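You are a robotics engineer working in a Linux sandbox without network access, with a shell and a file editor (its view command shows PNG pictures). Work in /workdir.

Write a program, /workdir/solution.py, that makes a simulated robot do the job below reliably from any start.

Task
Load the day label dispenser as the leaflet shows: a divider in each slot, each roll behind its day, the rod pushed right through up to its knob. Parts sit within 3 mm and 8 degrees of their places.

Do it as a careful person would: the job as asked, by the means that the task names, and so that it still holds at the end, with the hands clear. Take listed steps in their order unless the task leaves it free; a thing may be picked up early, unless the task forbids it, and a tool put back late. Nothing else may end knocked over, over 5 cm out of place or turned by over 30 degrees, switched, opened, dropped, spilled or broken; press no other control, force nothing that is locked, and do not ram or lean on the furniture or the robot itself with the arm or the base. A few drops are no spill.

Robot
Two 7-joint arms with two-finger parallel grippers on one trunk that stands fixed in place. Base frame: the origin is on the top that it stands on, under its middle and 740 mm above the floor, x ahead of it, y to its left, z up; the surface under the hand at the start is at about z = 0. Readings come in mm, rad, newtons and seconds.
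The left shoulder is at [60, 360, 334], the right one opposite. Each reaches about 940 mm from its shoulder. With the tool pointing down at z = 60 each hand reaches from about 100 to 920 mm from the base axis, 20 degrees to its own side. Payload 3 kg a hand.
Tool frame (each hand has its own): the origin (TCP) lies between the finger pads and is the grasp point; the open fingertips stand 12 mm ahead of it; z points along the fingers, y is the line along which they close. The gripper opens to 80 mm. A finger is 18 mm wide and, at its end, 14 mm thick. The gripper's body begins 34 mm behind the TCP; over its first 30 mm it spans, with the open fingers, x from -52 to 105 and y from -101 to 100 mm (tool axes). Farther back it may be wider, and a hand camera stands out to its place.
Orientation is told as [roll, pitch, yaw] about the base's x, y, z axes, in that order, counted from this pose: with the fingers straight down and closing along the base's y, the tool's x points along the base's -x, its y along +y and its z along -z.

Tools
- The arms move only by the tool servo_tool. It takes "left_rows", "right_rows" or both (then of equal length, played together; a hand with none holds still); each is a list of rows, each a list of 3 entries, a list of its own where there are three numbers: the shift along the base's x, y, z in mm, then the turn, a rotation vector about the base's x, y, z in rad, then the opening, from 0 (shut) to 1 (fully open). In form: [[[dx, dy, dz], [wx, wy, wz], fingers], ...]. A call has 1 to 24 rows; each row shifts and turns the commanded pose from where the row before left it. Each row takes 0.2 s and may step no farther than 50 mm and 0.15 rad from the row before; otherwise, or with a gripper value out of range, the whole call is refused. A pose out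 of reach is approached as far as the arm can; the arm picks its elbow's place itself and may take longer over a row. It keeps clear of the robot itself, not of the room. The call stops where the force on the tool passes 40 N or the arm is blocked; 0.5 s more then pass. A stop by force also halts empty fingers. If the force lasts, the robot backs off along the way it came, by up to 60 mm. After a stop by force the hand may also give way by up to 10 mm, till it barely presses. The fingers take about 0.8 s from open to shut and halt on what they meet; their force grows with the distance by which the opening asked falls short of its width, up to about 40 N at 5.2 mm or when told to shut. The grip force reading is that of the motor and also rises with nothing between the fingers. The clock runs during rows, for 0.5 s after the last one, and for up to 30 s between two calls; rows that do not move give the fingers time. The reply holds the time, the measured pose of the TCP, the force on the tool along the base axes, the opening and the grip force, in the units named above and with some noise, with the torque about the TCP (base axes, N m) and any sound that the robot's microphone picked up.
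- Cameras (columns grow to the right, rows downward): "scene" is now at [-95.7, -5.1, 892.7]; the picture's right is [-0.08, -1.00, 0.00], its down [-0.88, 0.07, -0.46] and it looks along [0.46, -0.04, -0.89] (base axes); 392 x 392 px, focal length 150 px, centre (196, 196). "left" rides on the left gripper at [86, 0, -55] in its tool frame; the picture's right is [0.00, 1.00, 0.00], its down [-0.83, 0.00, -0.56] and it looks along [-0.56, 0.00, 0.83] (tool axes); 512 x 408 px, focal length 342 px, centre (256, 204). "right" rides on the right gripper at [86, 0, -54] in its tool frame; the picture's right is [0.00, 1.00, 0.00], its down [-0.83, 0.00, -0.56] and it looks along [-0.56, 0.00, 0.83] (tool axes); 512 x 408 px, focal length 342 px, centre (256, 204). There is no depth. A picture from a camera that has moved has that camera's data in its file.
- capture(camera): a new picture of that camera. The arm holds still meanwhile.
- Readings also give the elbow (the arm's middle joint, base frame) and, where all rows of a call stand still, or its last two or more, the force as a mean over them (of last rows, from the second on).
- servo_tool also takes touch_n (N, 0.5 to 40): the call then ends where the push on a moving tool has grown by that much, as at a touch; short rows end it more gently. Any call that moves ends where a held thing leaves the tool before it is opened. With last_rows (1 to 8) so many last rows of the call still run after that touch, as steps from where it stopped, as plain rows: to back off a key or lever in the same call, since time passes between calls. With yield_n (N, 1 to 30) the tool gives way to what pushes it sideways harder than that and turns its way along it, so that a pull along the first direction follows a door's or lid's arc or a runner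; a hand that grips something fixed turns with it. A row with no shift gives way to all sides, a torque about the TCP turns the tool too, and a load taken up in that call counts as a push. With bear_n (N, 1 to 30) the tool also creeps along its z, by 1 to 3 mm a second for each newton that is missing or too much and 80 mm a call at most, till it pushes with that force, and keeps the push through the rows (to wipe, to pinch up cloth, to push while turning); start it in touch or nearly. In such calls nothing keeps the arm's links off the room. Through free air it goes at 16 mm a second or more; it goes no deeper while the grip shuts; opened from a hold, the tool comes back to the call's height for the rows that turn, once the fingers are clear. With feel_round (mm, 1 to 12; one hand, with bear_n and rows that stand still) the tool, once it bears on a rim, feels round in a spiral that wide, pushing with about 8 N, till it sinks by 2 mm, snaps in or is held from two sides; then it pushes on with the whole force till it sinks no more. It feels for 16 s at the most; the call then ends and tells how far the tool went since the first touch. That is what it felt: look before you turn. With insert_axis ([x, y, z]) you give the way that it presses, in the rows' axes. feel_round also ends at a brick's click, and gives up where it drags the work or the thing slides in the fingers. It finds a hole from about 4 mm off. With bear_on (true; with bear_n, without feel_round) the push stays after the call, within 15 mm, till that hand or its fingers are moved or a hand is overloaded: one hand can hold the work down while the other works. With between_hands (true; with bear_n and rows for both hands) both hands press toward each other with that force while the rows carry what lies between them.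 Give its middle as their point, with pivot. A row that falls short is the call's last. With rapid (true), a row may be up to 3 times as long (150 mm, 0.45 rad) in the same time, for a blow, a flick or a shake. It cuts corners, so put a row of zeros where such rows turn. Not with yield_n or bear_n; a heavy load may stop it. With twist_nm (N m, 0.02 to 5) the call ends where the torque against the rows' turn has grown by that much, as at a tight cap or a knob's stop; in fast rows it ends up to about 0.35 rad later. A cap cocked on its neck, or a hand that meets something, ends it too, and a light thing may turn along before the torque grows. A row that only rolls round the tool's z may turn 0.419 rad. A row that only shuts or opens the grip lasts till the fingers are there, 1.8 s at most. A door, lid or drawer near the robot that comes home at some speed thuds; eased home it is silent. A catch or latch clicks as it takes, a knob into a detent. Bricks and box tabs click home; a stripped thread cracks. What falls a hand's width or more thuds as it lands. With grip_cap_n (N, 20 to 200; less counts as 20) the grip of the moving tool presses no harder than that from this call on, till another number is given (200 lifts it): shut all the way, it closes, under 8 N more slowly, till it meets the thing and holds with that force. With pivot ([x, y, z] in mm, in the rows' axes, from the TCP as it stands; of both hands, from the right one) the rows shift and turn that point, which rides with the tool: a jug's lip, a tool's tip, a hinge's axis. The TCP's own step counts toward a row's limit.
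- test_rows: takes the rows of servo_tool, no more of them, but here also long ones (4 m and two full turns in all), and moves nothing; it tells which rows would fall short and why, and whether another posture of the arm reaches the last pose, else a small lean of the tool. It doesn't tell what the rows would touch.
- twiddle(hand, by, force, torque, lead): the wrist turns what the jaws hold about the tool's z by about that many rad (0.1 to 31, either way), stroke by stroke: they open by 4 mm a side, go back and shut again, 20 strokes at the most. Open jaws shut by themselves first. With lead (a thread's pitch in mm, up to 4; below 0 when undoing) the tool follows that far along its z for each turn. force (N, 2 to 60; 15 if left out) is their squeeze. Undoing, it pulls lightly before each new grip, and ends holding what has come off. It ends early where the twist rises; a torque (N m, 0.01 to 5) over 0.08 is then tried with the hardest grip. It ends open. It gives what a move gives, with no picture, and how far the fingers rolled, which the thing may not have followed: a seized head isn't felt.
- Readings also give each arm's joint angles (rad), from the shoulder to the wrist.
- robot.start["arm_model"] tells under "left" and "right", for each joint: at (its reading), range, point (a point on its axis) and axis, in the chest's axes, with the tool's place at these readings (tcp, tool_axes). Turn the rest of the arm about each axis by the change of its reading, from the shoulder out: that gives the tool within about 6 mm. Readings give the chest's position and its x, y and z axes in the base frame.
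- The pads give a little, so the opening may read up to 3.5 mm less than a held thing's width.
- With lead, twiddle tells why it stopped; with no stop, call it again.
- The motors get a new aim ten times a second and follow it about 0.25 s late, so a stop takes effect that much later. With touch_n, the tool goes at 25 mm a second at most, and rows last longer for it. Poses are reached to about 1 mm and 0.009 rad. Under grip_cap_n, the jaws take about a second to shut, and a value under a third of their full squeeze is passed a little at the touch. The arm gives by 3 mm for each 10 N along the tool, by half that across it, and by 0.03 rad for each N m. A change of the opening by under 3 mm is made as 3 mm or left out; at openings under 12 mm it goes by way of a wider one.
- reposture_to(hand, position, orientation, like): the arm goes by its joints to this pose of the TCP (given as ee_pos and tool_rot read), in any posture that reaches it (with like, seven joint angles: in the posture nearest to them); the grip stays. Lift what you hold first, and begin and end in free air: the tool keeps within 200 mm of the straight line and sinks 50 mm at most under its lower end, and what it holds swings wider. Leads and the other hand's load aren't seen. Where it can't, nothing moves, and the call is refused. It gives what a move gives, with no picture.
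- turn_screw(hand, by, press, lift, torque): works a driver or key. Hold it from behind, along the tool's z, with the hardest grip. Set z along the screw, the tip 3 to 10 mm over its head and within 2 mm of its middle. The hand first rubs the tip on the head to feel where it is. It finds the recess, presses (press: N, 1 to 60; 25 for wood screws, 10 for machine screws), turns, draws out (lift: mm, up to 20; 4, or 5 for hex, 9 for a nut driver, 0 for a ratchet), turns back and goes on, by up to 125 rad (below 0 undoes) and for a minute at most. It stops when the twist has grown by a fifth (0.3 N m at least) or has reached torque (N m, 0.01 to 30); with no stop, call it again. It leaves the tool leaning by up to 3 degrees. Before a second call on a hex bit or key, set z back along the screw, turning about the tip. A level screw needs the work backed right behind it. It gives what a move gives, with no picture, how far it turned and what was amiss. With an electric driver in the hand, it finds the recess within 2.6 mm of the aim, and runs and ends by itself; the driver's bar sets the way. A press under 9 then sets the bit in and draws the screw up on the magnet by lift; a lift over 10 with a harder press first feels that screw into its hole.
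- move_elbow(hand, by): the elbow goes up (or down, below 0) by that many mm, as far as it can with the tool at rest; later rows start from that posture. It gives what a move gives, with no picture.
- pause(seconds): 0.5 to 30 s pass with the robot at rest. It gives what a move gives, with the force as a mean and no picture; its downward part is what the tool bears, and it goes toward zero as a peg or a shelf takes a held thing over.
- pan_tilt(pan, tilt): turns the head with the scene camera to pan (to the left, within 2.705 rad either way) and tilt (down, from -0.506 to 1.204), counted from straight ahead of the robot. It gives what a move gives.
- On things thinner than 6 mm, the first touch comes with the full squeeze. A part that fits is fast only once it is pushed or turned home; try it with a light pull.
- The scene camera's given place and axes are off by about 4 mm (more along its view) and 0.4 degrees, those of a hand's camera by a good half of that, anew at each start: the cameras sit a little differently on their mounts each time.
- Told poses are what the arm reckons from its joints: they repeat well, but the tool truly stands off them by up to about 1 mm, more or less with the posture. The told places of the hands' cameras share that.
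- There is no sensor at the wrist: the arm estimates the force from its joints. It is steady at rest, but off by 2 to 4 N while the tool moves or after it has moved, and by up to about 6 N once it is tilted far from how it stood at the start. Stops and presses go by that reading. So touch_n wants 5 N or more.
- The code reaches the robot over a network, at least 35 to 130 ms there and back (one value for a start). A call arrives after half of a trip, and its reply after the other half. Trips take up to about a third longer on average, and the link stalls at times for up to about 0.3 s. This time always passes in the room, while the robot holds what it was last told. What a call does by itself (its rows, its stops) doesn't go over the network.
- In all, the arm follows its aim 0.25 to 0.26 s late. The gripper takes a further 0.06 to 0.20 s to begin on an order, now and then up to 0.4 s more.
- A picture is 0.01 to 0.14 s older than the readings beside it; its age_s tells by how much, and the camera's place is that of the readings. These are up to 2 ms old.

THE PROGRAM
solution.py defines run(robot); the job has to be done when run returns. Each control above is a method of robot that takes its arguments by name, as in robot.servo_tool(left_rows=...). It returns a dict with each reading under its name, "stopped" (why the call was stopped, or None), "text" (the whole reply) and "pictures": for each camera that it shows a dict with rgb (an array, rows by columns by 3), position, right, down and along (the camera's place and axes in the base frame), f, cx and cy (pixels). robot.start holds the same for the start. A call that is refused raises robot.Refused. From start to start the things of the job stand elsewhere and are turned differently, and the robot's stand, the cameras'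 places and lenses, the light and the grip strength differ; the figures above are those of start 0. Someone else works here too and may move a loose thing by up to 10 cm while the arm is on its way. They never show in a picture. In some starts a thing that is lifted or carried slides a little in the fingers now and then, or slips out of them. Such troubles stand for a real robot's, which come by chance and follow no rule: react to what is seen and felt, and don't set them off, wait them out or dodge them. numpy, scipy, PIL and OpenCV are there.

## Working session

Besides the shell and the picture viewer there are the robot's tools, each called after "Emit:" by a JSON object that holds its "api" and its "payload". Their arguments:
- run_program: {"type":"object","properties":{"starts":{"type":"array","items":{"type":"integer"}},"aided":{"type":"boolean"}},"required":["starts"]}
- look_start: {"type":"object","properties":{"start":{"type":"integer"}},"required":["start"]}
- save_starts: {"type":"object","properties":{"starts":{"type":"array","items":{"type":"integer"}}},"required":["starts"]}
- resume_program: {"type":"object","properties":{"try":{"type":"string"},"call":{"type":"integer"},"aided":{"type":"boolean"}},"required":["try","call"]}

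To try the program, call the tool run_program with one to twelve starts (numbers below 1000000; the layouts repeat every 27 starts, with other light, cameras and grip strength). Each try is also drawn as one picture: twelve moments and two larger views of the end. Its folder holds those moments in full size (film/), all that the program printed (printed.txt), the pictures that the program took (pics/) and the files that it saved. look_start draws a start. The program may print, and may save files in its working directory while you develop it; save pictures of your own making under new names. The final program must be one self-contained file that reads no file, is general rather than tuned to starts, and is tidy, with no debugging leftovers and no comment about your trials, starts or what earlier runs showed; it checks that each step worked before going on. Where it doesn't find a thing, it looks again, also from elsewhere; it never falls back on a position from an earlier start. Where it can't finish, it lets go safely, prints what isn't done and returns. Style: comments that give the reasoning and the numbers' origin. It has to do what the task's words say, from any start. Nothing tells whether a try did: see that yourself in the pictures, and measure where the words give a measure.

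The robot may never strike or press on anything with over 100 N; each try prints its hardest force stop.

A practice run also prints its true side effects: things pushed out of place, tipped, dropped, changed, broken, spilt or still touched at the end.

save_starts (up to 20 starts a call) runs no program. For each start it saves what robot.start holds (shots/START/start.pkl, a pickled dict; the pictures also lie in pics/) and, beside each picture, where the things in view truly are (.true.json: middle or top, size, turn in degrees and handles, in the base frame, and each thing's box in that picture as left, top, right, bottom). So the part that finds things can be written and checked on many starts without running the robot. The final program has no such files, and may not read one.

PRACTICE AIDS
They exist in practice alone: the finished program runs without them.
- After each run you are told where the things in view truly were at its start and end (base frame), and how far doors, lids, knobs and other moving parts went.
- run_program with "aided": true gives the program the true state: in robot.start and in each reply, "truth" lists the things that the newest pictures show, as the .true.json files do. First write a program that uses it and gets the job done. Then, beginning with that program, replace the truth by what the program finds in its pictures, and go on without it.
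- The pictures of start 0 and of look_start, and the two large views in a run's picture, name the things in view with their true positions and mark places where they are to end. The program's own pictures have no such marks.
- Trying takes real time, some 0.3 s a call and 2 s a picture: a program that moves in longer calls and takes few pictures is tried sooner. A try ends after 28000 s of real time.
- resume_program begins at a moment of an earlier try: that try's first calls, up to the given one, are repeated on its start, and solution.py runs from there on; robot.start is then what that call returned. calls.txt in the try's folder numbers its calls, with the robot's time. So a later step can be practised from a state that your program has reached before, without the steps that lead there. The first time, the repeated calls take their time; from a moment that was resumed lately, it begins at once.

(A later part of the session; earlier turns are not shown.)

```bash
cd /workdir; cut -c1-260 runs/005_start26/printed.txt; cat > dev/pk.py <<'EOF'
import sys,pickle,os
from PIL import Image, ImageDraw
def mont(files,out,cols=2,scale=2,rot=True):
    ims=[Image.fromarray(pickle.load(open(f,'rb'))['pic']['rgb']) for f in files]
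    ims=[(m.rotate(180) if rot else m).resize((int(m.width*scale),int(m.height*scale)),Image.LANCZOS) for m in ims]
    w=max(m.width for m in ims);h=max(m.height for m in ims)
    W=Image.new('RGB',(w*cols,h*((len(ims)+cols-1)//cols)))
    for i,m in enumerate(ims):
        ImageDraw.Draw(m).text((4,4),files[i].split('/')[-1],fill=(255,255,0))
        W.paste(m,((i%cols)*w,(i//cols)*h))
    W.save(out)
if __name__=='__main__':
    mont(sys.argv[5:],sys.argv[1],int(sys.argv[2]),float(sys.argv[3]),sys.argv[4]=='r')
EOF
python3 dev/pk.py /tmp/a.png 4 1 r runs/005_start26/d*.pkl; python3 dev/pk.py /tmp/b.png 3 1.3 r runs/005_start26/t*.pkl
```

```text
left to [600 400 380] got [599.  399.8 379.9] [-0.003, -0.002, 0.0] F [0.3, 0.3, 0.5] w 79.9 q [0.077, -0.054, -0.148, 2.009, -0.005, 1.185, -0.07]
right to [ 500 -340  380] got [ 499.9 -340.5  380.4] [0.002, 0.0, 0.0] F [0.2, 0.9, 1.1] w 79.9 q [0.021, -0.36, 0.019, 2.325, 0.009, 1.175, 0.037]
right to [312.5 -96.  279.1] got [312.4 -95.4 278.7] [-0.007, 0.3, -0.004] F [0.4, -0.6, 1.3] w 79.9 q [0.321, -0.38, 0.384, 2.552, 0.34, 1.213, 0.503]
right to [355.6 -96.  180.1] got [355.6 -96.2 179.4] [0.004, 0.501, 0.004] F [0.2, 0.5, 1.7] w 79.9 q [0.265, 0.031, 0.349, 2.436, 0.304, 1.114, 0.417]
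right to [275.8 -97.5 192.7] got [275.7 -98.  192.9] [0.002, -0.003, 0.101] F [-0.2, 2.5, 2.5] w 79.9 q [0.431, -0.442, 0.524, 2.883, 0.347, 0.674, 0.534]
right to [214.9 -96.  195.7] got [215.6 -96.2 195.4] [0.005, -0.302, -0.003] F [-0.3, 0.1, 3.4] w 79.9 q [0.396, -0.874, 1.075, 3.033, 0.771, 0.674, 0.679]
right to [352.3 -26.  130.2] got [352.  -24.8 129.9] [-0.003, 0.508, 0.005] F [-0.5, 0.6, 0.0] w 79.9 q [-0.225, 0.417, 0.96, 2.318, 0.0, 0.963, 0.754]
right to [ 352.3 -166.   130.2] got [ 352.4 -167.2  130.5] [0.009, 0.498, 0.0] F [-0.5, 1.0, 0.4] w 79.9 q [-0.532, 0.086, 1.007, 2.583, 0.197, 0.962, 0.342]
right to [ 318.6 -142.7  170.1] got [ 318.6 -141.7  170.8] [-0.009, 0.295, 0.7] F [0.7, 0.0, 0.0] w 79.9 q [-0.291, -0.333, 1.038, 2.693, 0.333, 0.958, -0.26]
right to [ 291.9 -197.1  183.6] got [ 292.  -197.1  183.6] [0.002, 0.004, 1.647] F [-0.2, 1.4, 2.9] w 79.9 q [0.11, -0.675, 0.67, 3.033, 0.592, 0.766, -1.436]
right to [ 295.4 -261.9  173.4] got [ 294.2 -230.6  178. ] [0.0, -0.176, 1.647] F [-3.7, 0.8, 2.9] w 79.9 q [-0.578, -1.504, 1.278, 3.033, 1.422, 1.628, -2.119]
right to [289.3  -4.1 173. ] got [290.9 -98.7 175.1] [0.002, 0.04, 1.649] F [-0.2, 2.4, 1.8] w 79.9 q [-0.45, -1.435, 1.415, 2.73, 1.333, 1.504, -1.689]
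right to [285.6 -27.7 239.9] got [285.6 -27.3 240.3] [0.0, 0.503, 1.648] F [-0.6, 0.8, 0.3] w 79.9 q [-0.49, -0.974, 1.45, 2.33, 0.559, 1.426, -1.164]
right to [258.6 -59.8 205.8] got [259.5 -60.1 205.3] [-0.003, 0.396, 2.302] F [-1.7, 0.6, 2.2] w 79.9 q [-0.112, -0.911, 1.349, 2.7, 0.62, 0.976, -1.679]
right to [342.8 -42.7 196.5] got [342.4 -41.8 196.5] [-0.004, 0.55, 0.799] F [0.0, 0.8, 1.4] w 79.9 q [-0.969, -0.981, 1.63, 2.145, 0.75, 1.662, -0.62]
right to [ 314.6 -115.8  209.7] got [ 315.2 -115.9  209.9] [0.007, 0.302, -0.696] F [-1.5, 1.9, 3.3] w 79.9 q [-0.667, -1.15, 1.251, 2.684, 1.246, 1.595, 0.461]
right to [296.3 -24.9 182.8] got [296.1 -25.5 182.5] [-0.002, 0.197, -1.307] F [-2.3, 1.9, 1.0] w 79.9 q [-0.487, -1.178, 1.415, 2.635, 1.438, 1.353, 1.292]
right to [396.9 -96.  178.5] got [397.6 -95.3 178.8] [0.012, 0.752, 0.012] F [-2.0, 1.6, 1.9] w 79.9 q [-1.487, -0.728, 1.878, 2.089, 0.806, 1.745, -0.073]
right to [ 380 -330  200] got [ 379.5 -329.9  199.8] [0.002, 0.4, 0.0] F [-0.5, 0.6, 0.6] w 79.9 q [-1.192, -0.752, 1.281, 2.615, 0.663, 1.354, -0.501]
right to [ 363.8 -309.1  179. ] got [ 365.  -309.1  178.6] [-0.005, 0.196, -0.705] F [-0.8, -1.2, 1.5] w 79.9 q [-1.031, -0.953, 1.239, 2.805, 1.052, 1.288, 0.031]
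right to [ 347.4 -296.4  162.4] got [ 346.6 -296.2  162.3] [-0.003, 0.003, -1.302] F [0.8, 1.3, 2.9] w 79.9 q [-0.803, -1.084, 1.304, 2.939, 1.208, 1.152, 0.714]
right to [ 408.9 -345.   146.2] got [ 408.8 -345.3  146.5] [0.009, 0.501, 0.011] F [-2.0, -0.7, 0.2] w 79.9 q [-1.585, -0.578, 1.651, 2.498, 0.574, 1.241, -0.454]
right to [ 384.1 -345.   267.6] got [ 384.6 -345.3  267.8] [-0.005, 0.587, -0.008] F [-0.7, 0.9, 0.7] w 79.9 q [-1.267, -0.66, 1.211, 2.423, 0.426, 1.625, -0.44]
right to [ 351.1 -388.6  180.5] got [ 350.6 -388.5  180.3] [-0.005, 0.112, 1.0] F [-1.5, 0.6, 3.2] w 79.9 q [-0.763, -0.695, 0.901, 2.978, 0.614, 0.806, -1.477]
right to [ 347.  -418.6  160.2] got [ 347.  -419.   160.1] [0.0, -0.203, 1.574] F [-0.8, 2.1, 0.5] w 79.9 q [-0.698, -0.456, 0.52, 2.981, 0.658, 0.726, -2.337]
right to [ 454.1 -433.8  138.3] got [ 453.9 -433.5  138.6] [0.001, 0.309, 1.196] F [0.8, 3.4, 1.7] w 79.9 q [-1.583, -0.096, 1.485, 2.66, -0.356, 0.606, -0.991]
right to [ 307.6 -470.   151. ] got [ 306.9 -470.3  150.7] [-0.007, 0.59, -0.003] F [-0.2, 0.4, 2.8] w 79.9 q [-1.454, -0.361, 1.211, 2.745, 0.15, 1.105, -0.469]
right to [ 298.1 -432.8  151. ] got [ 298.6 -433.   151.3] [0.002, 0.606, 0.504] F [-0.2, -0.4, 2.1] w 79.9 q [-1.122, -0.513, 1.166, 2.866, 0.145, 1.023, -0.747]
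right to [ 400 -345  150] got [ 400.4 -344.8  150.6] [0.003, 0.399, 0.0] F [-0.2, 1.0, -0.4] w 79.9 q [-1.323, -0.298, 1.4, 2.618, 0.354, 1.023, -0.246]
-295 0.2 right hand would fall short: row 2, 3 (row 2: the arm would meet the robot's body; short by 40.0 mm and 0.0 rad; no clear posture reaches the last pose from here; it does with the tool turned by [-0.262, 0.0, 0.052] rad about the base axes)
-295 0.3 right hand would fall short: row 2, 3 (row 2: the arm would meet the robot's body; short by 18.0 mm and 0.0 rad; no clear posture reaches the last pose from here; it does with the tool turned by [-0.244, 0.0, 0.07] rad about the base axes)
-295 0.4 right hand would fall short: row 3 (row 3: the arm would meet the robot's body; short by 25.0 mm and 0.0 rad; another posture of the arm reaches the last pose)
-295 0.5 every row is in reach
-295 0.6 every row is in reach
-295 0.7 every row is in reach
-345 0.2 right hand would fall short: row 2, 3 (row 2: the arm would meet the robot's body; short by 58.0 mm and 0.0 rad; no clear posture reaches the last pose from here; it does with the tool turned by [0.0, 0.262, 0.0] rad about the base axes)
-345 0.3 right hand would fall short: row 2, 3 (row 2: the arm would meet the robot's body; short by 37.0 mm and 0.0 rad; no clear posture reaches the last pose from here; it does with the tool turned by [-0.175, 0.192, 0.052] rad about the base axes)
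-345 0.4 right hand would fall short: row 2, 3 (row 2: the arm would meet the robot's body; short by 15.0 mm and 0.0 rad; no clear posture reaches the last pose from here; it does with the tool turned by [-0.175, 0.192, 0.07] rad about the base axes)
-345 0.5 every row is in reach
-345 0.6 every row is in reach
-345 0.7 every row is in reach
-395 0.2 right hand would fall short: row 2, 3 (row 2: the arm would meet the robot's body; short by 55.0 mm and 0.0 rad; no clear posture reaches the last pose from here; it does with the tool turned by [0.0, 0.262, 0.0] rad about the base axes)
-395 0.3 right hand would fall short: row 2, 3 (row 2: the arm would meet the robot's body; short by 34.0 mm and 0.0 rad; no clear posture reaches the last pose from here; it does with the tool turned by [-0.175, 0.192, 0.052] rad about the base axes)
-395 0.4 right hand would fall short: row 2, 3 (row 2: the arm would meet the robot's body; short by 12.0 mm and 0.0 rad; another posture of the arm reaches the last pose)
-395 0.5 every row is in reach
-395 0.6 every row is in reach
-395 0.7 every row is in reach
{'stopped': None, 'text': 'every row is in reach', 'every row is in reach': '', 'truth': [{'name': 'day label dispenser', 'centre': [291.0, -96.0, 33.0], 'size': [260.0, 107.0, 66.0], 'yaw': -85.0, 'tilt': 0, 'foot_top_z': [0.0, 66.0]}, {'name': 'monday label 
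```

View /tmp/a.png

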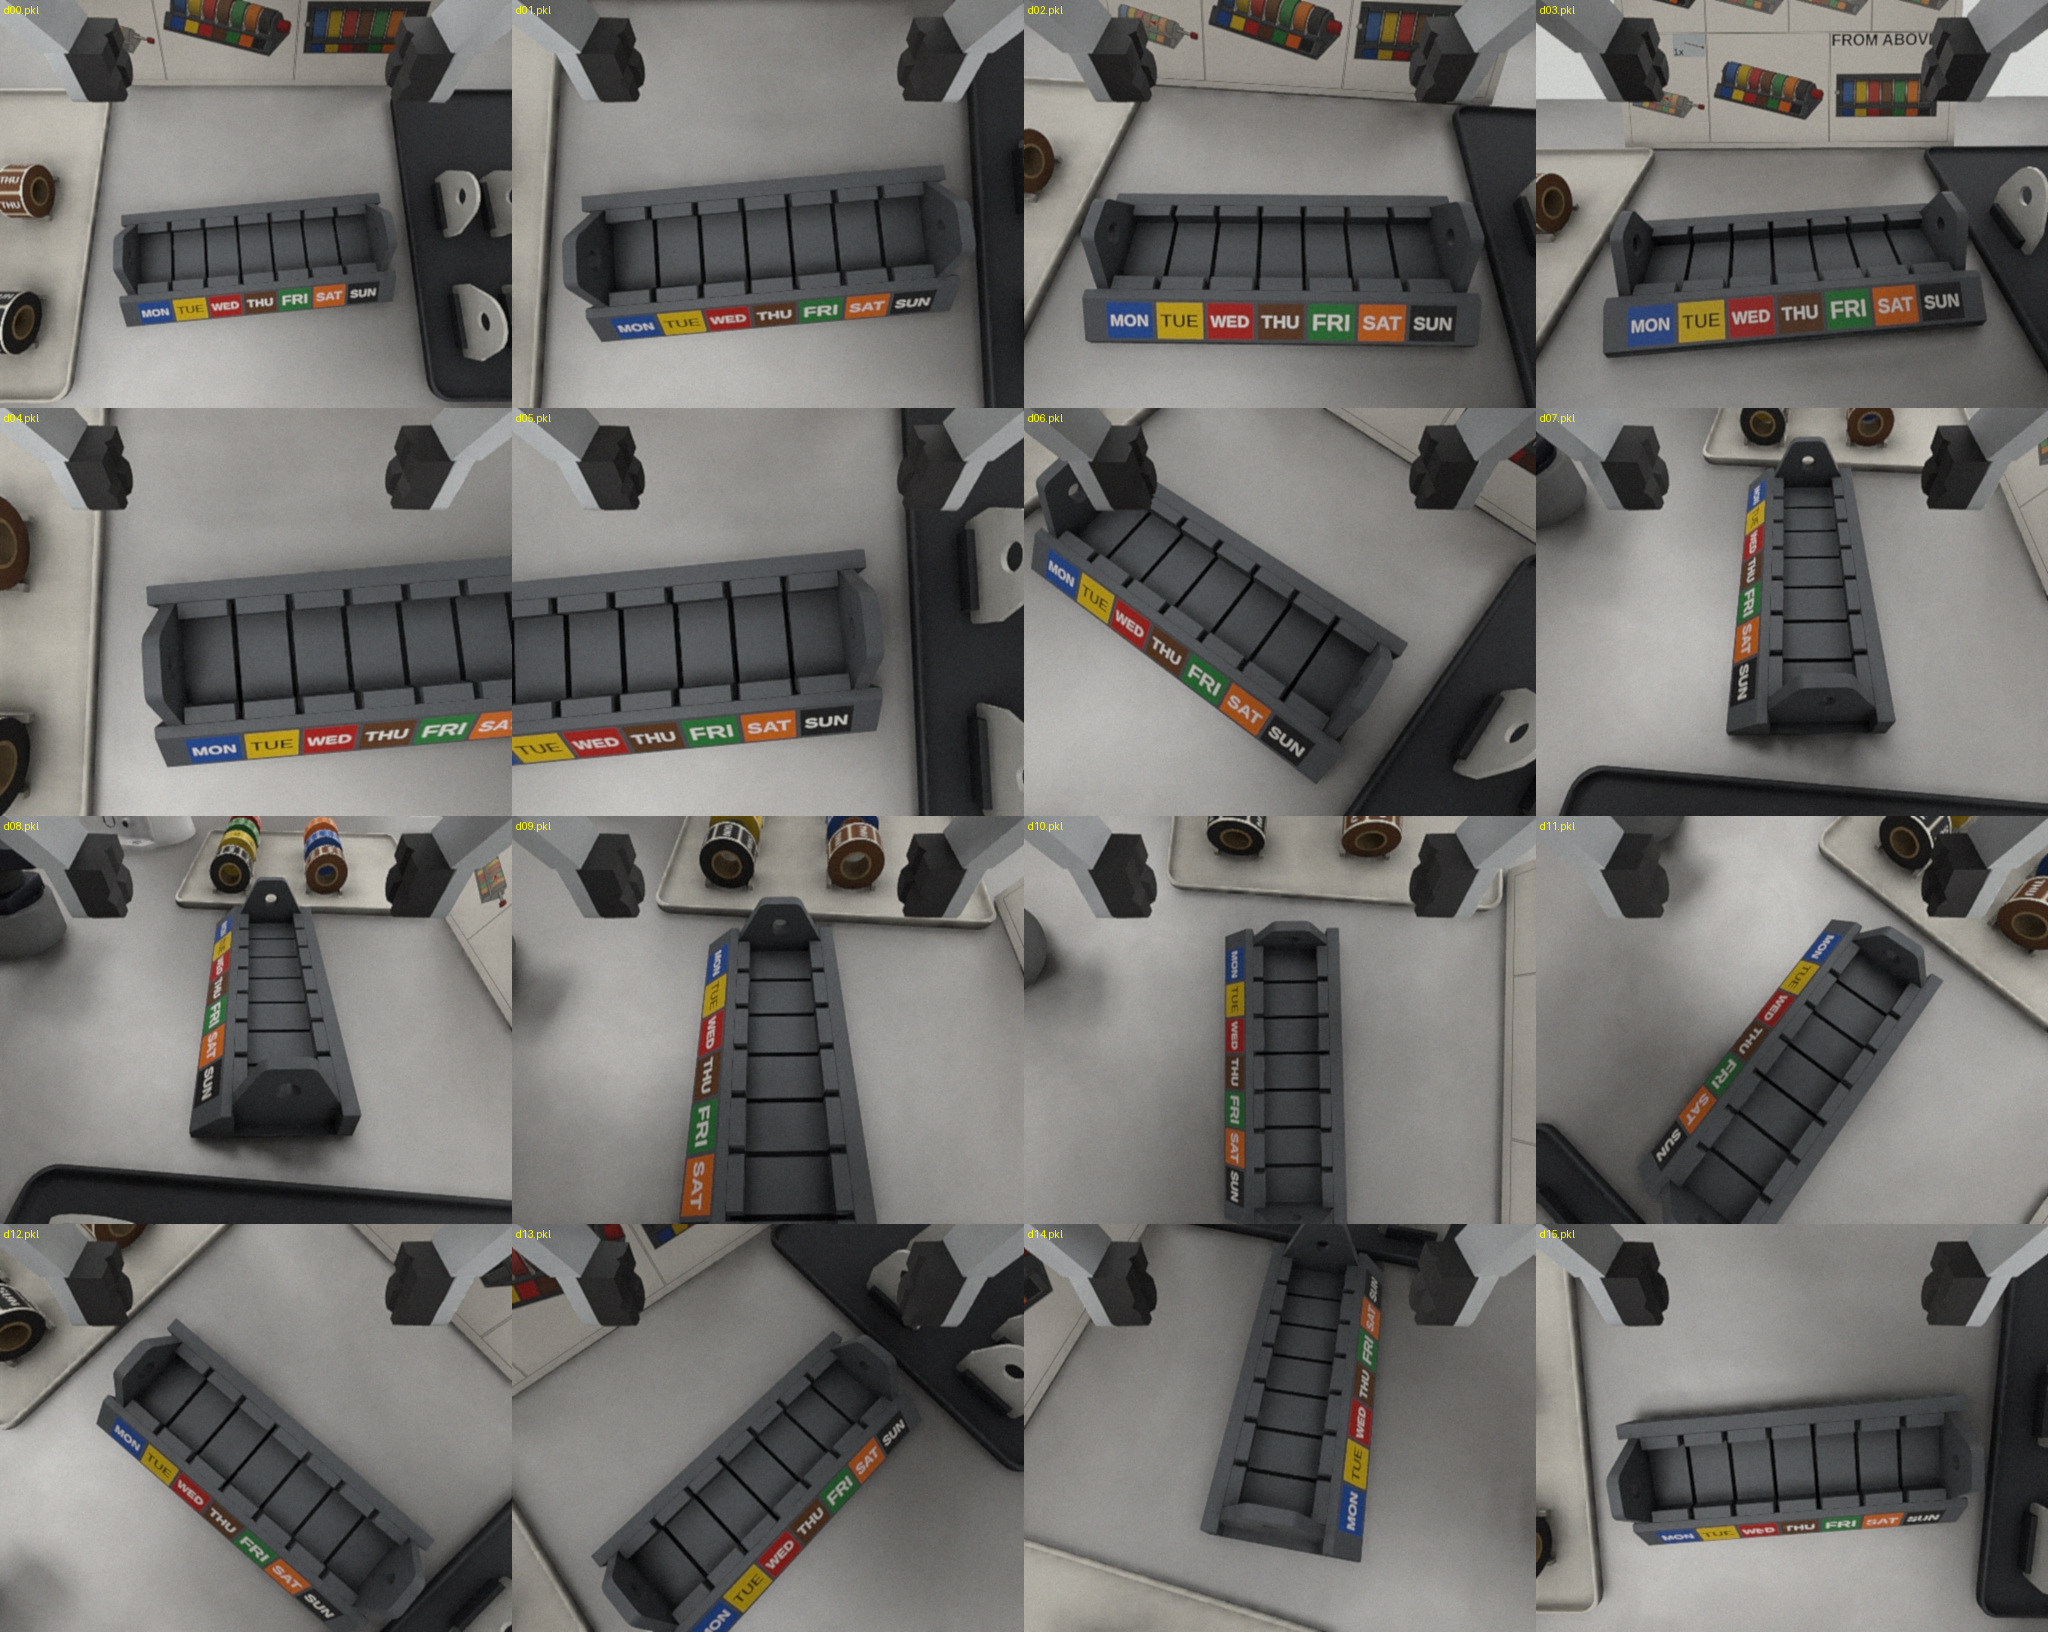

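View /tmp/b.png

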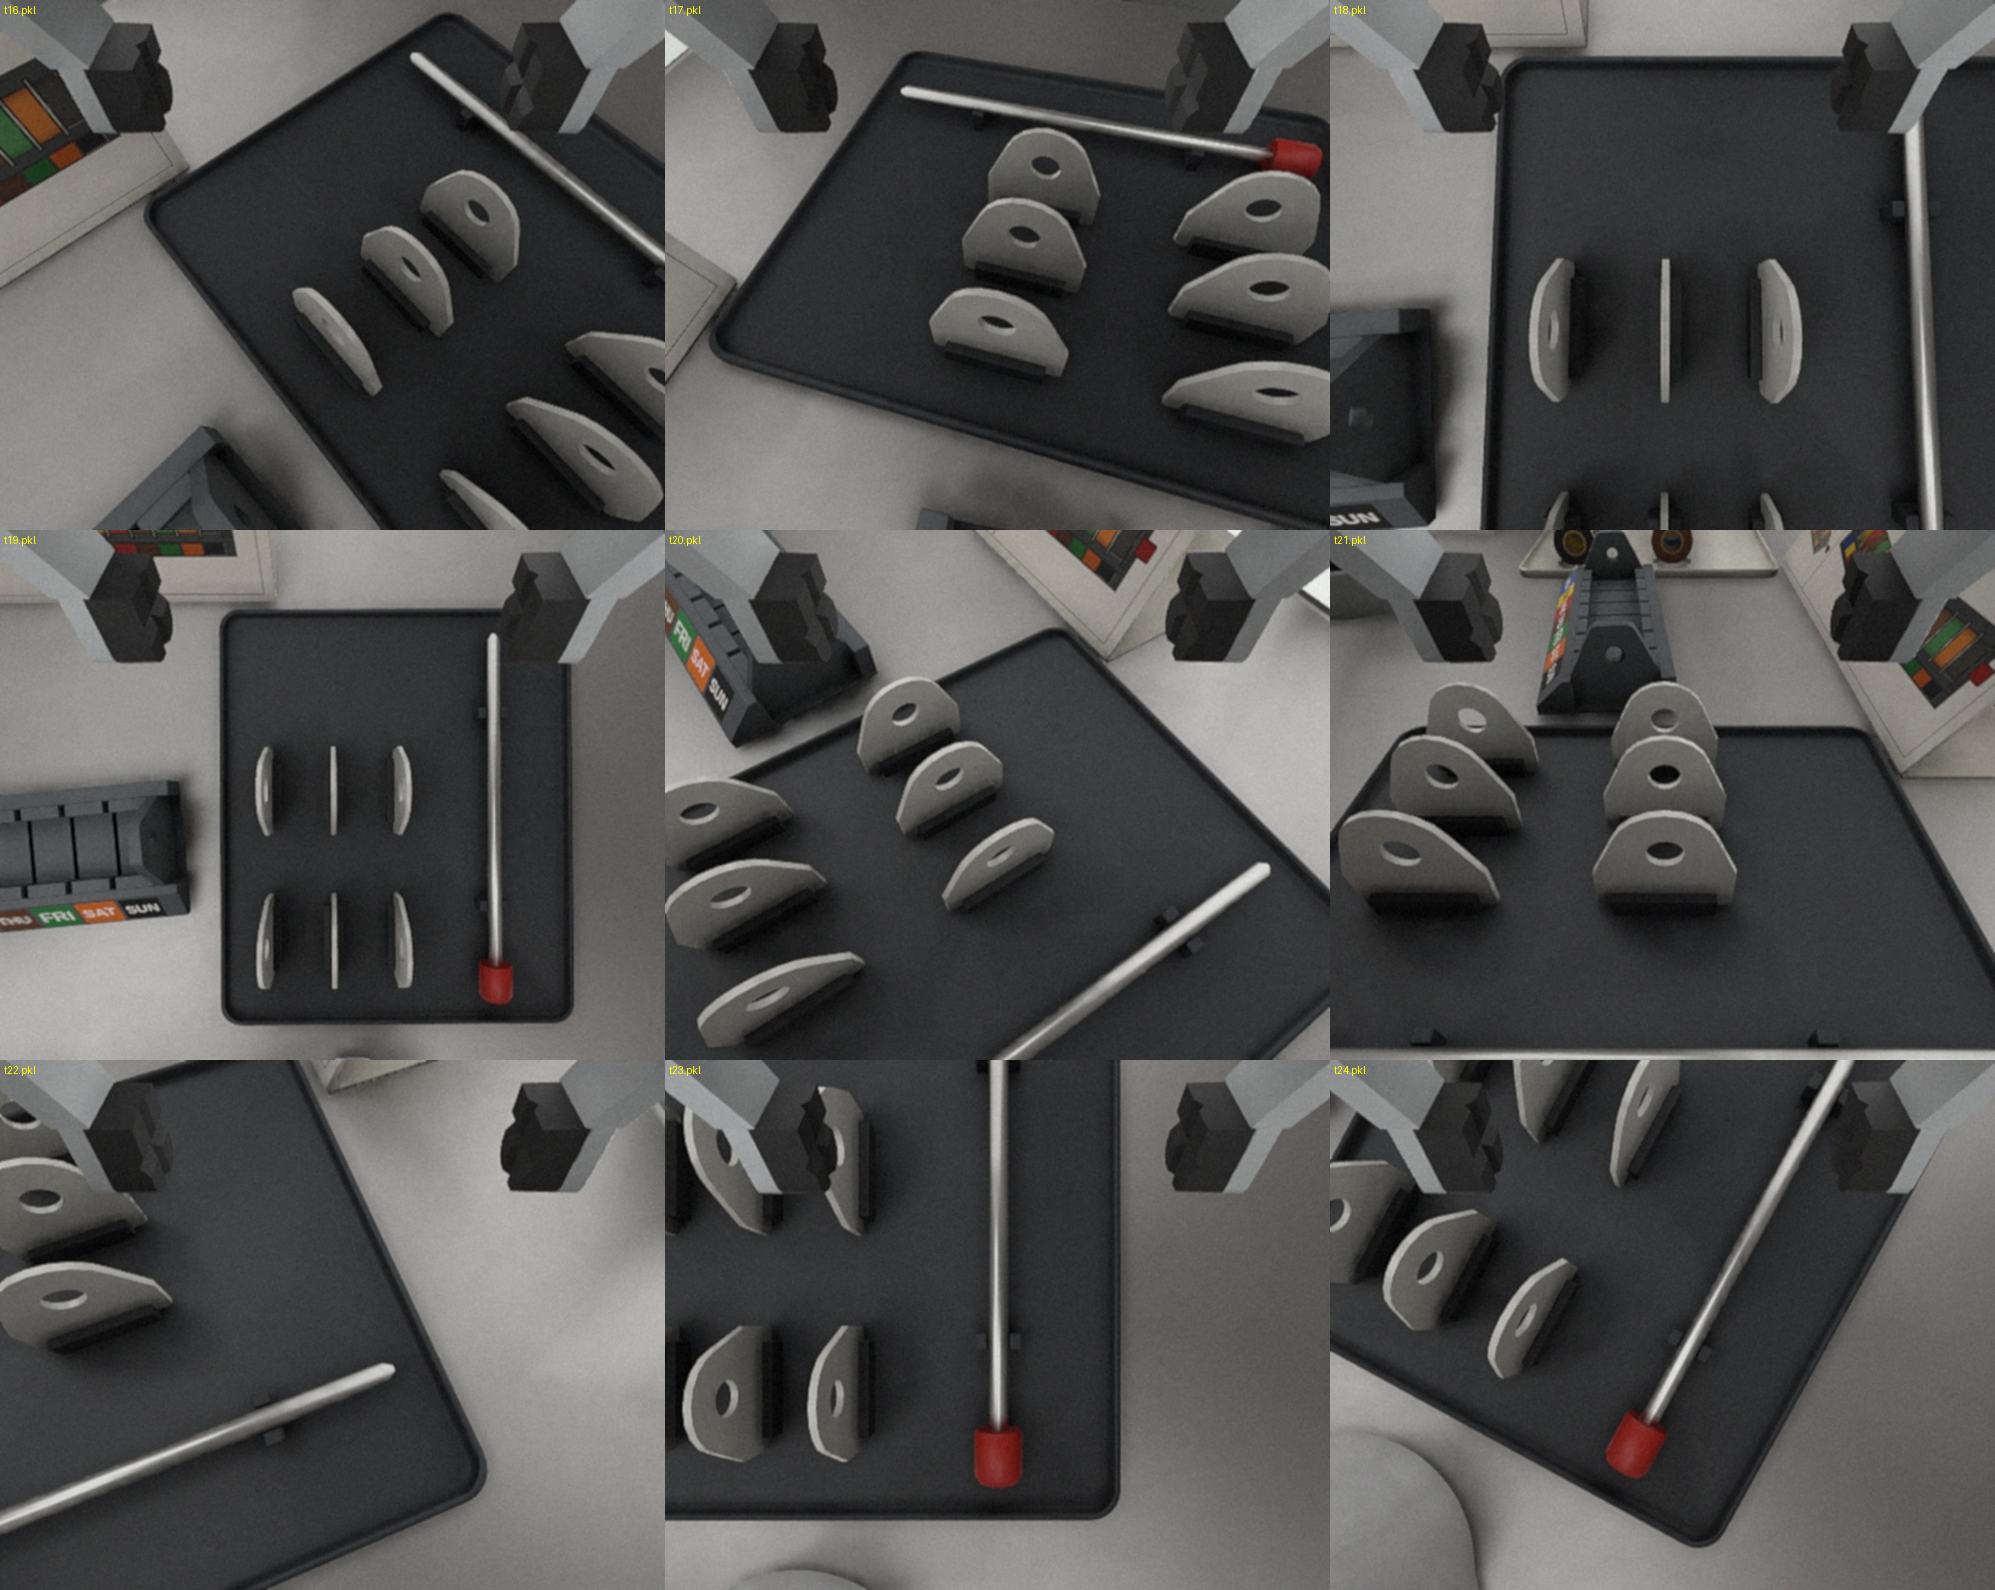

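```bash
cd /workdir; cat > dev/vis.py <<'EOF'
import numpy as np, pickle, cv2, glob
from scipy.spatial.transform import Rotation as Rot
from scipy.optimize import least_squares
from scipy.ndimage import map_coordinates, gaussian_filter
from PIL import Image, ImageDraw
R0 = np.diag([-1.0, 1.0, -1.0])
def rot(rpy): return Rot.from_euler('xyz', rpy).as_matrix() @ R0
def load(f):
    d=pickle.load(open(f,'rb')); p=d['pic']
    A=np.array([p['right'],p['down'],p['along']]).T
    U,_,V=np.linalg.svd(A); d['A']=U@V; d['c']=np.array(p['position'],float); d['rgb']=p['rgb']; d['f']=p['f']; d['name']=f
    return d
def cam(d,he=np.zeros(6)):
    return d['c']+d['A']@he[:3], d['A']@Rot.from_rotvec(he[3:6]).as_matrix()
def proj(P,c,A,f=341.9):
    q=(np.asarray(P,float)-c)@A
    return np.stack([256-.5+f*q[...,0]/q[...,2],204-.5+f*q[...,1]/q[...,2]],-1)
def ray(uv,c,A,f=341.9):
    uv=np.asarray(uv,float)
    v=np.stack([(uv[...,0]-255.5)/f,(uv[...,1]-203.5)/f,np.ones(uv.shape[:-1])],-1)@A.T
    return v/np.linalg.norm(v,axis=-1,keepdims=True)
def Rz(a): return Rot.from_euler('z',a).as_matrix()
def ortho(d,c,A,O,U,V,ru,rv,s):
    u=np.arange(ru[0],ru[1],1/s);v=np.arange(rv[0],rv[1],1/s)
    P=np.asarray(O,float)+u[None,:,None]*np.asarray(U,float)+v[:,None,None]*np.asarray(V,float)
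    uv=proj(P,c,A).astype(np.float32)
    return cv2.remap(d['rgb'],uv[...,0],uv[...,1],cv2.INTER_CUBIC)
EOF
cat > dev/m1.py <<'EOF'
import sys; sys.path.insert(0,'dev')
from vis import *
ds=[load(f) for f in sorted(glob.glob('runs/005_start26/d*.pkl'))]
for d in ds:
    R=rot(d['read']['right_tool_rot']);t=np.array(d['read']['right_ee_pos'])
    print(np.round(R.T@(d['c']-t),1),np.round(R.T@d['A'][:,0],4),np.round(R.T@d['A'][:,2],4))
hues={'mon':(105,120),'tue':(20,32),'wed':(175,185),'fri':(55,80),'sat':(8,16)}
D=np.array([291,-96,0]);th=np.radians(5)
for j,(n,(a,b)) in enumerate(hues.items()):
    M=np.zeros((3,3));r=np.zeros(3)
    for d in ds:
        hsv=cv2.cvtColor(d['rgb'],cv2.COLOR_RGB2HSV).astype(int)
        m=(((hsv[...,0]-a)%180<=b-a)&(hsv[...,1]>130)&(hsv[...,2]>60)).astype(np.uint8)
        k=['mon','tue','wed','thu','fri','sat'].index(n)
        g=proj(D+Rz(th)@[-42,(3-k)*32,15],*cam(d))
        m=cv2.morphologyEx(m,cv2.MORPH_CLOSE,np.ones((5,5)))
        cs,_=cv2.findContours(m,cv2.RETR_EXTERNAL,cv2.CHAIN_APPROX_NONE)
        for c in cs:
            h=cv2.convexHull(c);mo=cv2.moments(h)
            if mo['m00']>100:
                p=np.array([mo['m10'],mo['m01']])/mo['m00']
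                if np.linalg.norm(p-g)<20 and 25<p[0]<490 and 25<p[1]<380:
                    v=ray(p,*cam(d));Q=np.eye(3)-np.outer(v,v);M+=Q;r+=Q@d['c']
    print(n,Rz(-th)@(np.linalg.solve(M,r)-D))
EOF
python3 dev/m1.py; python3 -c "
import json,glob
S=set()
for f in glob.glob('shots/*/pics/*.true.json'):
    for t in json.load(open(f))['things']: S.add((t['name'],tuple(t['size'])))
for s in sorted(S): print(s)"
```

```text
[ 85.4   0.2 -55.5] [-6.e-04  1.e+00 -4.e-04] [-0.5614 -0.      0.8275]
[ 86.    0.2 -55.4] [-2.3e-03  1.0e+00  9.0e-04] [-0.563  -0.0021  0.8264]
[ 85.    0.2 -55.4] [-0.001   1.      0.0014] [-0.56   -0.0017  0.8285]
[ 85.    0.5 -55.7] [1.e-03 1.e+00 8.e-04] [-5.600e-01 -2.000e-04  8.285e-01]
[ 85.8   0.3 -55.4] [-2.4e-03  1.0e+00 -6.0e-04] [-5.620e-01 -8.000e-04  8.271e-01]
[ 85.8   0.9 -55.2] [-0.0028  1.      0.0036] [-0.5618 -0.0045  0.8273]
[ 85.5   0.5 -55.1] [-2.9e-03  1.0e+00 -5.0e-04] [-0.5604 -0.0012  0.8282]
[ 85.6  -0.4 -55.2] [ 7.e-04  1.e+00 -5.e-04] [-5.615e-01  8.000e-04  8.275e-01]
[ 85.2  -0.4 -55.2] [-1.0e-04  1.0e+00 -1.5e-03] [-0.5622  0.0012  0.827 ]
[ 85.4  -0.5 -55.4] [ 1.e-04  1.e+00 -4.e-04] [-5.615e-01  4.000e-04  8.274e-01]
[ 85.8  -0.6 -55.3] [ 4.0e-04  1.0e+00 -1.3e-03] [-0.5617  0.0013  0.8274]
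[ 85.8  -0.4 -55.4] [-0.0016  1.     -0.0029] [-0.5609  0.0015  0.8279]
[ 85.8  -0.6 -55.3] [ 1.0e-04  1.0e+00 -1.3e-03] [-0.5618  0.0011  0.8273]
[ 85.7   0.3 -55.6] [-6.0e-04  1.0e+00  2.1e-03] [-0.5625 -0.0021  0.8268]
[ 85.9   0.3 -55.3] [2.2e-03 1.0e+00 3.0e-04] [-0.5628  0.001   0.8266]
[ 86.1   0.5 -55.2] [-3.2e-03  1.0e+00  9.0e-04] [-0.5624 -0.0026  0.8269]
mon [-39.51330607  97.43031622  23.12128968]
tue [-39.54447007  64.66032289  22.63926198]
wed [-39.5583108   32.09705975  22.79073445]
fri [-39.66841763 -32.53871345  22.99499414]
sat [-39.48118016 -65.48490126  23.3698004 ]
('black divider tray', (280.0, 330.0, 19.0))
('day label dispenser', (260.0, 107.0, 66.0))
('day label leaflet', (420.0, 193.0, 265.0))
('dispenser rod', (282.0, 24.0, 24.0))
('friday label roll', (26.0, 53.0, 53.0))
('monday label roll', (26.0, 53.0, 53.0))
('roll divider', (3.0, 66.0, 64.0))
('saturday label roll', (26.0, 53.0, 53.0))
('sunday label roll', (26.0, 53.0, 53.0))
('thursday label roll', (26.0, 53.0, 53.0))
('tuesday label roll', (26.0, 53.0, 53.0))
('wednesday label roll', (26.0, 53.0, 53.0))
('white roll tray', (280.0, 330.0, 12.0))
```

```bash
cd /workdir; cat >> dev/vis.py <<'EOF'
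def find_edges(img,uv,nrm,reach,sign=None):
    """strongest colour step along the normal"""
    s=np.arange(-reach-1,reach+1.01,0.5)
    X=uv[:,None,:]+s[None,:,None]*nrm[:,None,:]
    t=np.stack([-nrm[:,1],nrm[:,0]],1)
    prof=0
    for o in(-1.5,0,1.5):
        Y=(X+o*t[:,None,:]).astype(np.float32)
        prof=prof+cv2.remap(img,Y[...,0],Y[...,1],cv2.INTER_LINEAR)/3
    g=prof[:,2:]-prof[:,:-2]
    if sign is None: g=np.linalg.norm(g,axis=2)
    else: g=g.mean(2)*np.asarray(sign).reshape(-1,1)*1.7
    s=s[1:-1]
    k=np.argmax(g[:,1:-1],1)+1;i=np.arange(len(k))
    a,b,c=g[i,k-1],g[i,k],g[i,k+1]
    off=s[k]+0.5*np.clip(0.5*(a-c)/np.minimum(a-2*b+c,-1e-6),-1,1)
    ok=(b>=a)&(b>=c)&(X[:,:,0].min(1)>2)&(X[:,:,0].max(1)<509)&(X[:,:,1].min(1)>2)&(X[:,:,1].max(1)<405)
    return off,b*ok
def fingers(uv):
    return (uv[:,1]>290)&((uv[:,0]<145)|(uv[:,0]>368))
EOF
cat > dev/m2.py <<'EOF'
import sys; sys.path.insert(0,'dev')
from vis import *
ds=[load(f) for f in sorted(glob.glob('runs/005_start26/d*.pkl'))]
mode=sys.argv[1]
for d in ds:
    d['g']=cv2.GaussianBlur(d['rgb'].astype(np.float32),(0,0),0.7)
    if mode=='tool':
        R=rot(d['read']['right_tool_rot']);t=np.array(d['read']['right_ee_pos'])
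        d['c']=t+R@[85.5,0,-55.4]; d['A']=R@np.array([[0,1,0],[-.8272,0,-.5619],[-.5619,0,.8272]]).T
def model(m):
    p,w,x0,z0,x1,z1,xs,zs,ws=m
    P=[];T=[];S=[]
    for k in range(7):
        y=(3-k)*p
        for f in np.linspace(.15,.85,5):
            for s in(-1,1): P.append([x0+(x1-x0)*f,y+s*w/2,z0+(z1-z0)*f]);T.append([x1-x0,0,z1-z0])
            P.append([x0,y+(f-.5)*w,z0]);T.append([0,1,0])
            P.append([x1,y+(f-.5)*w,z1]);T.append([0,1,0])
    return np.array(P),np.array(T)/np.linalg.norm(T,axis=1,keepdims=True)
x=np.r_[np.zeros(6),291,-96,np.radians(5),32.5,30.5,-48,14.5,-31,31.5,0,0,0]
x[:6]=0
def world(x): 
    P,T=model(x[9:18]);R=Rz(x[8]);return P@R.T+[x[6],x[7],0],T@R.T
per=np.zeros((len(ds),6))
for it,reach in enumerate([6,5,4,3,2,2,2]):
    P,T=world(x);obs=[]
    for d in ds:
        c,A=cam(d,x[:6]);uv=proj(P,c,A);t=proj(P+T,c,A)-uv;t/=np.linalg.norm(t,axis=1,keepdims=True);n=np.c_[-t[:,1],t[:,0]]
        off,st=find_edges(d['g'],uv,n,reach); ok=(st>4)&~fingers(uv)
        obs.append((ok,(uv+off[:,None]*n)[ok],n[ok]))
    def res(x):
        P,T=world(x)
        return np.concatenate([((proj(P[ok],*cam(d,x[:6]))-q)*n).sum(1) for d,(ok,q,n) in zip(ds,obs)]+[x[15:18],[x[6]-291]])
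    r=least_squares(res,x,loss='soft_l1',f_scale=.5,x_scale='jac');x=r.x
    print(it,np.round(x,3),np.median(abs(r.fun)),r.fun.std())
# per-view free poses
P,T=world(x)
for d,(ok,q,n) in zip(ds,obs):
    rr=((proj(P[ok],*cam(d,x[:6]))-q)*n).sum(1)
    f=lambda e:((proj(P[ok]+[e[0],e[1],0],*cam(d,x[:6]))-q)*n).sum(1)
    r=least_squares(f,[0,0],loss='soft_l1',f_scale=.5)
    print(d['name'],ok.sum(),np.round(np.median(abs(rr)),2),np.round(r.x,2),np.round(np.median(abs(r.fun)),2))
np.save('/tmp/x26.npy',x)
EOF
python3 dev/m2.py tool; python3 dev/m2.py cam
```

```text
0 [-1.2800e-01  1.9730e+00 -7.6300e-01  9.0000e-03  2.0000e-03  0.0000e+00
  2.9100e+02 -9.5738e+01  9.2000e-02  3.2254e+01  3.0661e+01 -5.0072e+01
  1.0377e+01 -3.2305e+01  3.4456e+01  0.0000e+00  0.0000e+00  0.0000e+00] 1.9791802744447442 2.9723437284318015
1 [-3.1900e-01  2.4830e+00 -2.4020e+00  1.0000e-02  2.0000e-03  3.0000e-03
  2.9100e+02 -9.5415e+01  9.2000e-02  3.2249e+01  3.0954e+01 -5.0720e+01
  9.8130e+00 -3.2853e+01  3.5789e+01  0.0000e+00  0.0000e+00  0.0000e+00] 1.9364401527504507 2.654756382689136
2 [-4.7500e-01  2.7800e+00 -2.9480e+00  1.2000e-02  2.0000e-03  3.0000e-03
  2.9100e+02 -9.5372e+01  9.2000e-02  3.2248e+01  3.1029e+01 -5.1379e+01
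  9.4670e+00 -3.3082e+01  3.5526e+01  0.0000e+00  0.0000e+00  0.0000e+00] 1.590513179968723 2.129886744584048
3 [ 9.5000e-02  3.5210e+00 -2.9220e+00  1.6000e-02  1.0000e-03  0.0000e+00
  2.9100e+02 -9.5274e+01  9.3000e-02  3.2234e+01  3.1032e+01 -5.1761e+01
  9.8400e+00 -3.2906e+01  3.5442e+01  0.0000e+00  0.0000e+00  0.0000e+00] 1.213007551917543 1.6612442639936005
4 [-1.3800e-01  3.0270e+00 -2.3900e+00  1.5000e-02  3.0000e-03 -5.0000e-03
  2.9100e+02 -9.5311e+01  9.7000e-02  3.2240e+01  3.1087e+01 -5.1953e+01
  1.0212e+01 -3.2566e+01  3.4882e+01  0.0000e+00  0.0000e+00  0.0000e+00] 0.7850617431718359 1.1632101828523191
5 [-2.4900e-01  2.3990e+00 -2.4480e+00  1.4000e-02  4.0000e-03 -7.0000e-03
  2.9100e+02 -9.5270e+01  9.8000e-02  3.2262e+01  3.1130e+01 -5.2187e+01
  1.0357e+01 -3.2485e+01  3.4334e+01  0.0000e+00  0.0000e+00  0.0000e+00] 0.7379625878069184 1.0472688092290654
6 [-6.2000e-02  1.7550e+00 -2.6400e+00  1.2000e-02  4.0000e-03 -9.0000e-03
  2.9100e+02 -9.5171e+01  1.0000e-01  3.2290e+01  3.1203e+01 -5.2419e+01
  1.0521e+01 -3.2457e+01  3.3950e+01  0.0000e+00  0.0000e+00  0.0000e+00] 0.7122377269123166 1.0278972965127575
runs/005_start26/d00.pkl 120 0.44 [-0.27  0.01] 0.25
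runs/005_start26/d01.pkl 82 0.59 [0.25 0.15] 0.53
runs/005_start26/d02.pkl 117 1.04 [-0.77 -0.07] 0.37
runs/005_start26/d03.pkl 94 0.6 [ 0.4  -0.01] 0.23
runs/005_start26/d04.pkl 63 1.52 [-0.79  0.23] 1.15
runs/005_start26/d05.pkl 69 0.4 [-0.05  0.32] 0.42
runs/005_start26/d06.pkl 111 0.78 [0.46 0.3 ] 0.32
runs/005_start26/d07.pkl 125 0.99 [-0.52 -1.1 ] 0.7
runs/005_start26/d08.pkl 112 0.76 [-0.34 -0.81] 0.63
runs/005_start26/d09.pkl 113 0.75 [0.2  0.13] 0.66
runs/005_start26/d10.pkl 117 0.69 [ 0.26 -0.02] 0.51
runs/005_start26/d11.pkl 119 0.65 [-0.14 -0.19] 0.55
runs/005_start26/d12.pkl 89 0.77 [0.39 0.21] 0.6
runs/005_start26/d13.pkl 106 0.45 [-0.   -0.13] 0.44
runs/005_start26/d14.pkl 129 0.57 [ 0.14 -0.11] 0.52
runs/005_start26/d15.pkl 122 0.64 [-0.18 -0.02] 0.65
0 [-4.9100e-01  2.3140e+00 -1.0070e+00  1.0000e-02  3.0000e-03 -1.0000e-03
  2.9100e+02 -9.5963e+01  9.2000e-02  3.2230e+01  3.0628e+01 -5.0063e+01
  1.0726e+01 -3.2009e+01  3.4699e+01  0.0000e+00  0.0000e+00  0.0000e+00] 2.054539674316101 3.059061116034469
1 [-6.7600e-01  3.0900e+00 -2.7460e+00  1.1000e-02  2.0000e-03  0.0000e+00
  2.9100e+02 -9.5856e+01  9.2000e-02  3.2203e+01  3.0729e+01 -5.0727e+01
  1.0366e+01 -3.2590e+01  3.6114e+01  0.0000e+00  0.0000e+00  0.0000e+00] 1.928577738076061 2.6063828613946476
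2 [-9.2100e-01  3.5370e+00 -4.0630e+00  1.3000e-02  3.0000e-03  1.0000e-03
  2.9100e+02 -9.5783e+01  9.2000e-02  3.2259e+01  3.0909e+01 -5.1398e+01
  1.0356e+01 -3.3034e+01  3.6344e+01  0.0000e+00  0.0000e+00  0.0000e+00] 1.493715575297244 2.12015550404555
3 [-1.3990e+00  3.6250e+00 -4.2280e+00  1.4000e-02  4.0000e-03  1.0000e-03
  2.9100e+02 -9.5726e+01  9.1000e-02  3.2243e+01  3.0982e+01 -5.1706e+01
  1.0476e+01 -3.3219e+01  3.6164e+01  0.0000e+00  0.0000e+00  0.0000e+00] 1.125506777362813 1.6447522115240232
4 [-1.8140e+00  3.6880e+00 -4.4930e+00  1.5000e-02  6.0000e-03  1.0000e-03
  2.9100e+02 -9.5726e+01  9.1000e-02  3.2298e+01  3.1225e+01 -5.1987e+01
  1.0578e+01 -3.3171e+01  3.6400e+01  0.0000e+00  0.0000e+00  0.0000e+00] 0.7461523306763431 1.105612608338119
5 [-2.2270e+00  3.2570e+00 -4.5560e+00  1.4000e-02  8.0000e-03 -0.0000e+00
  2.9100e+02 -9.5604e+01  9.3000e-02  3.2343e+01  3.1448e+01 -5.2230e+01
  1.0618e+01 -3.3210e+01  3.6026e+01  0.0000e+00  0.0000e+00  0.0000e+00] 0.7172412481079529 1.0836097586404092
6 [-2.5130e+00  3.2200e+00 -4.7460e+00  1.5000e-02  1.0000e-02 -1.0000e-03
  2.9100e+02 -9.5455e+01  9.5000e-02  3.2397e+01  3.1659e+01 -5.2424e+01
  1.0723e+01 -3.3135e+01  3.5704e+01  0.0000e+00  0.0000e+00  0.0000e+00] 0.6916687007299295 1.0745171244236074
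runs/005_start26/d00.pkl 122 0.63 [-0.04  0.41] 0.55
runs/005_start26/d01.pkl 82 0.39 [ 0.07 -0.16] 0.33
runs/005_start26/d02.pkl 113 0.73 [-0.54 -0.25] 0.74
runs/005_start26/d03.pkl 94 0.39 [ 0.17 -0.02] 0.23
runs/005_start26/d04.pkl 91 1.37 [ 0.01 -0.01] 1.35
runs/005_start26/d05.pkl 67 0.4 [0.03 0.31] 0.3
runs/005_start26/d06.pkl 84 0.84 [ 0.48 -0.01] 0.48
runs/005_start26/d07.pkl 101 0.79 [-0.23  0.29] 0.69
runs/005_start26/d08.pkl 99 0.63 [-0.06  0.16] 0.6
runs/005_start26/d09.pkl 79 0.71 [0.1  0.24] 0.56
runs/005_start26/d10.pkl 98 0.69 [ 0.25 -0.07] 0.63
runs/005_start26/d11.pkl 113 0.84 [ 0.06 -0.24] 0.8
runs/005_start26/d12.pkl 107 1.13 [-0.17  0.44] 1.04
runs/005_start26/d13.pkl 107 0.83 [ 0.01 -0.2 ] 0.75
runs/005_start26/d14.pkl 118 0.6 [0.06 0.05] 0.65
runs/005_start26/d15.pkl 116 0.44 [-0.06  0.09] 0.42
```

```bash
cd /workdir; sed -i 's/^import sys; /import sys; import numpy; numpy.set_printoptions(suppress=True,linewidth=200); /; s/\[6,5,4,3,2,2,2\]/[6,5,4,3,3,3,3,3,3,3,2,2,2,2,2,2]/; s/32.5,30.5,-48,14.5,-31,31.5/32.5,31,-52,11,-32.5,34/' dev/m2.py; cat >> dev/m2.py <<'EOF'
tiles=[]
for i in (0,2,4,7):
    d=ds[i];ok,q,n=obs[i];S=3
    im=cv2.resize(d['rgb'],None,fx=S,fy=S,interpolation=cv2.INTER_CUBIC)
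    for p in proj(P,*cam(d,x[:6])): cv2.circle(im,tuple(np.round((p+.5)*S-.5).astype(int)),1,(0,255,255),-1)
    for p in q: cv2.circle(im,tuple(np.round((p+.5)*S-.5).astype(int)),1,(255,0,255),-1)
    tiles.append(im[::-1,::-1])
Image.fromarray(np.vstack([tiles[1][750:1100],tiles[2][800:1150],tiles[0][750:1100]])).save('/tmp/a.png')
EOF
python3 dev/m2.py tool | tail -20;  python3 dev/m2.py cam | tail -20
```

```text
12 [ -1.517  -1.278  -7.119   0.      0.008   0.004 291.    -95.2     0.091  32.977  32.782 -53.462  10.114 -37.359  33.988   0.      0.      0.   ] 0.6475451348827053 1.0122152277287482
13 [ -1.166  -1.42   -7.318   0.      0.007   0.003 291.    -94.984   0.091  33.025  32.848 -53.661  10.13  -37.64   33.656   0.      0.      0.   ] 0.6747245287688122 1.029529597136938
14 [ -0.454  -1.915  -7.35   -0.001   0.006   0.003 291.    -94.644   0.091  33.062  32.932 -53.868  10.131 -38.132  32.798   0.      0.      0.   ] 0.6363195141557152 1.038936720103801
15 [  0.086  -2.45   -5.861  -0.001   0.005   0.002 291.    -94.375   0.091  33.024  32.954 -53.729  10.23  -38.797  29.475   0.      0.      0.   ] 0.506509456613779 1.0534482811227583
runs/005_start26/d00.pkl 121 0.56 [ 0.28 -0.01] 0.53
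runs/005_start26/d01.pkl 116 0.38 [0.12 0.28] 0.26
runs/005_start26/d02.pkl 66 0.5 [-0.84  0.01] 0.44
runs/005_start26/d03.pkl 100 0.31 [ 0.04 -0.08] 0.32
runs/005_start26/d04.pkl 97 0.52 [ 0.05 -0.17] 0.47
runs/005_start26/d05.pkl 108 0.48 [-0.1  -0.04] 0.43
runs/005_start26/d06.pkl 118 0.59 [ 0.09 -0.23] 0.43
runs/005_start26/d07.pkl 120 0.49 [-0.24 -0.28] 0.29
runs/005_start26/d08.pkl 121 0.53 [ 0.16 -1.2 ] 0.38
runs/005_start26/d09.pkl 95 0.67 [-0.19 -0.55] 0.51
runs/005_start26/d10.pkl 134 0.57 [-0.04  0.11] 0.51
runs/005_start26/d11.pkl 118 0.36 [0.07 0.04] 0.38
runs/005_start26/d12.pkl 122 0.42 [0.15 0.17] 0.34
runs/005_start26/d13.pkl 112 0.51 [0.24 0.18] 0.4
runs/005_start26/d14.pkl 110 0.74 [-0.25  0.39] 0.64
runs/005_start26/d15.pkl 129 0.67 [-0.54 -0.32] 1.1
12 [ -0.437  -1.69   -3.28    0.002   0.006   0.003 291.    -94.551   0.089  32.994  32.946 -53.003  10.712 -38.903  24.859   0.      0.      0.   ] 0.332722645663865 0.7624412804942241
13 [ -0.365  -1.776  -2.957   0.002   0.006   0.003 291.    -94.498   0.089  32.999  32.955 -52.955  10.687 -39.015  24.234   0.      0.      0.   ] 0.32635870126427335 0.7443888279452381
14 [ -0.265  -1.837  -2.874   0.002   0.005   0.003 291.    -94.467   0.089  33.004  32.949 -52.951  10.665 -39.028  24.138   0.      0.      0.   ] 0.32487338630208107 0.7417971801654649
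15 [ -0.083  -1.893  -2.869   0.001   0.005   0.003 291.    -94.441   0.089  33.012  32.963 -52.944  10.677 -39.03   24.072   0.      0.      0.   ] 0.3143694036132868 0.7247540792593163
runs/005_start26/d00.pkl 118 0.41 [0.35 0.09] 0.32
runs/005_start26/d01.pkl 113 0.22 [0.05 0.01] 0.2
runs/005_start26/d02.pkl 109 0.31 [-0.3  -0.11] 0.22
runs/005_start26/d03.pkl 124 0.21 [-0.1   0.09] 0.18
runs/005_start26/d04.pkl 100 0.27 [-0.07  0.1 ] 0.21
runs/005_start26/d05.pkl 113 0.24 [-0.1  -0.07] 0.21
runs/005_start26/d06.pkl 118 0.32 [0.05 0.23] 0.24
runs/005_start26/d07.pkl 122 0.32 [-0.03 -0.03] 0.32
runs/005_start26/d08.pkl 121 0.34 [ 0.11 -0.18] 0.32
runs/005_start26/d09.pkl 111 0.35 [0.09 0.25] 0.33
runs/005_start26/d10.pkl 111 0.39 [-0.   -0.08] 0.4
runs/005_start26/d11.pkl 114 0.32 [ 0.02 -0.04] 0.32
runs/005_start26/d12.pkl 106 0.28 [-0.07 -0.24] 0.26
runs/005_start26/d13.pkl 105 0.57 [ 0.24 -0.57] 0.22
runs/005_start26/d14.pkl 120 0.7 [ 0.03 -0.03] 0.68
runs/005_start26/d15.pkl 119 0.29 [-0.06  0.04] 0.26
```

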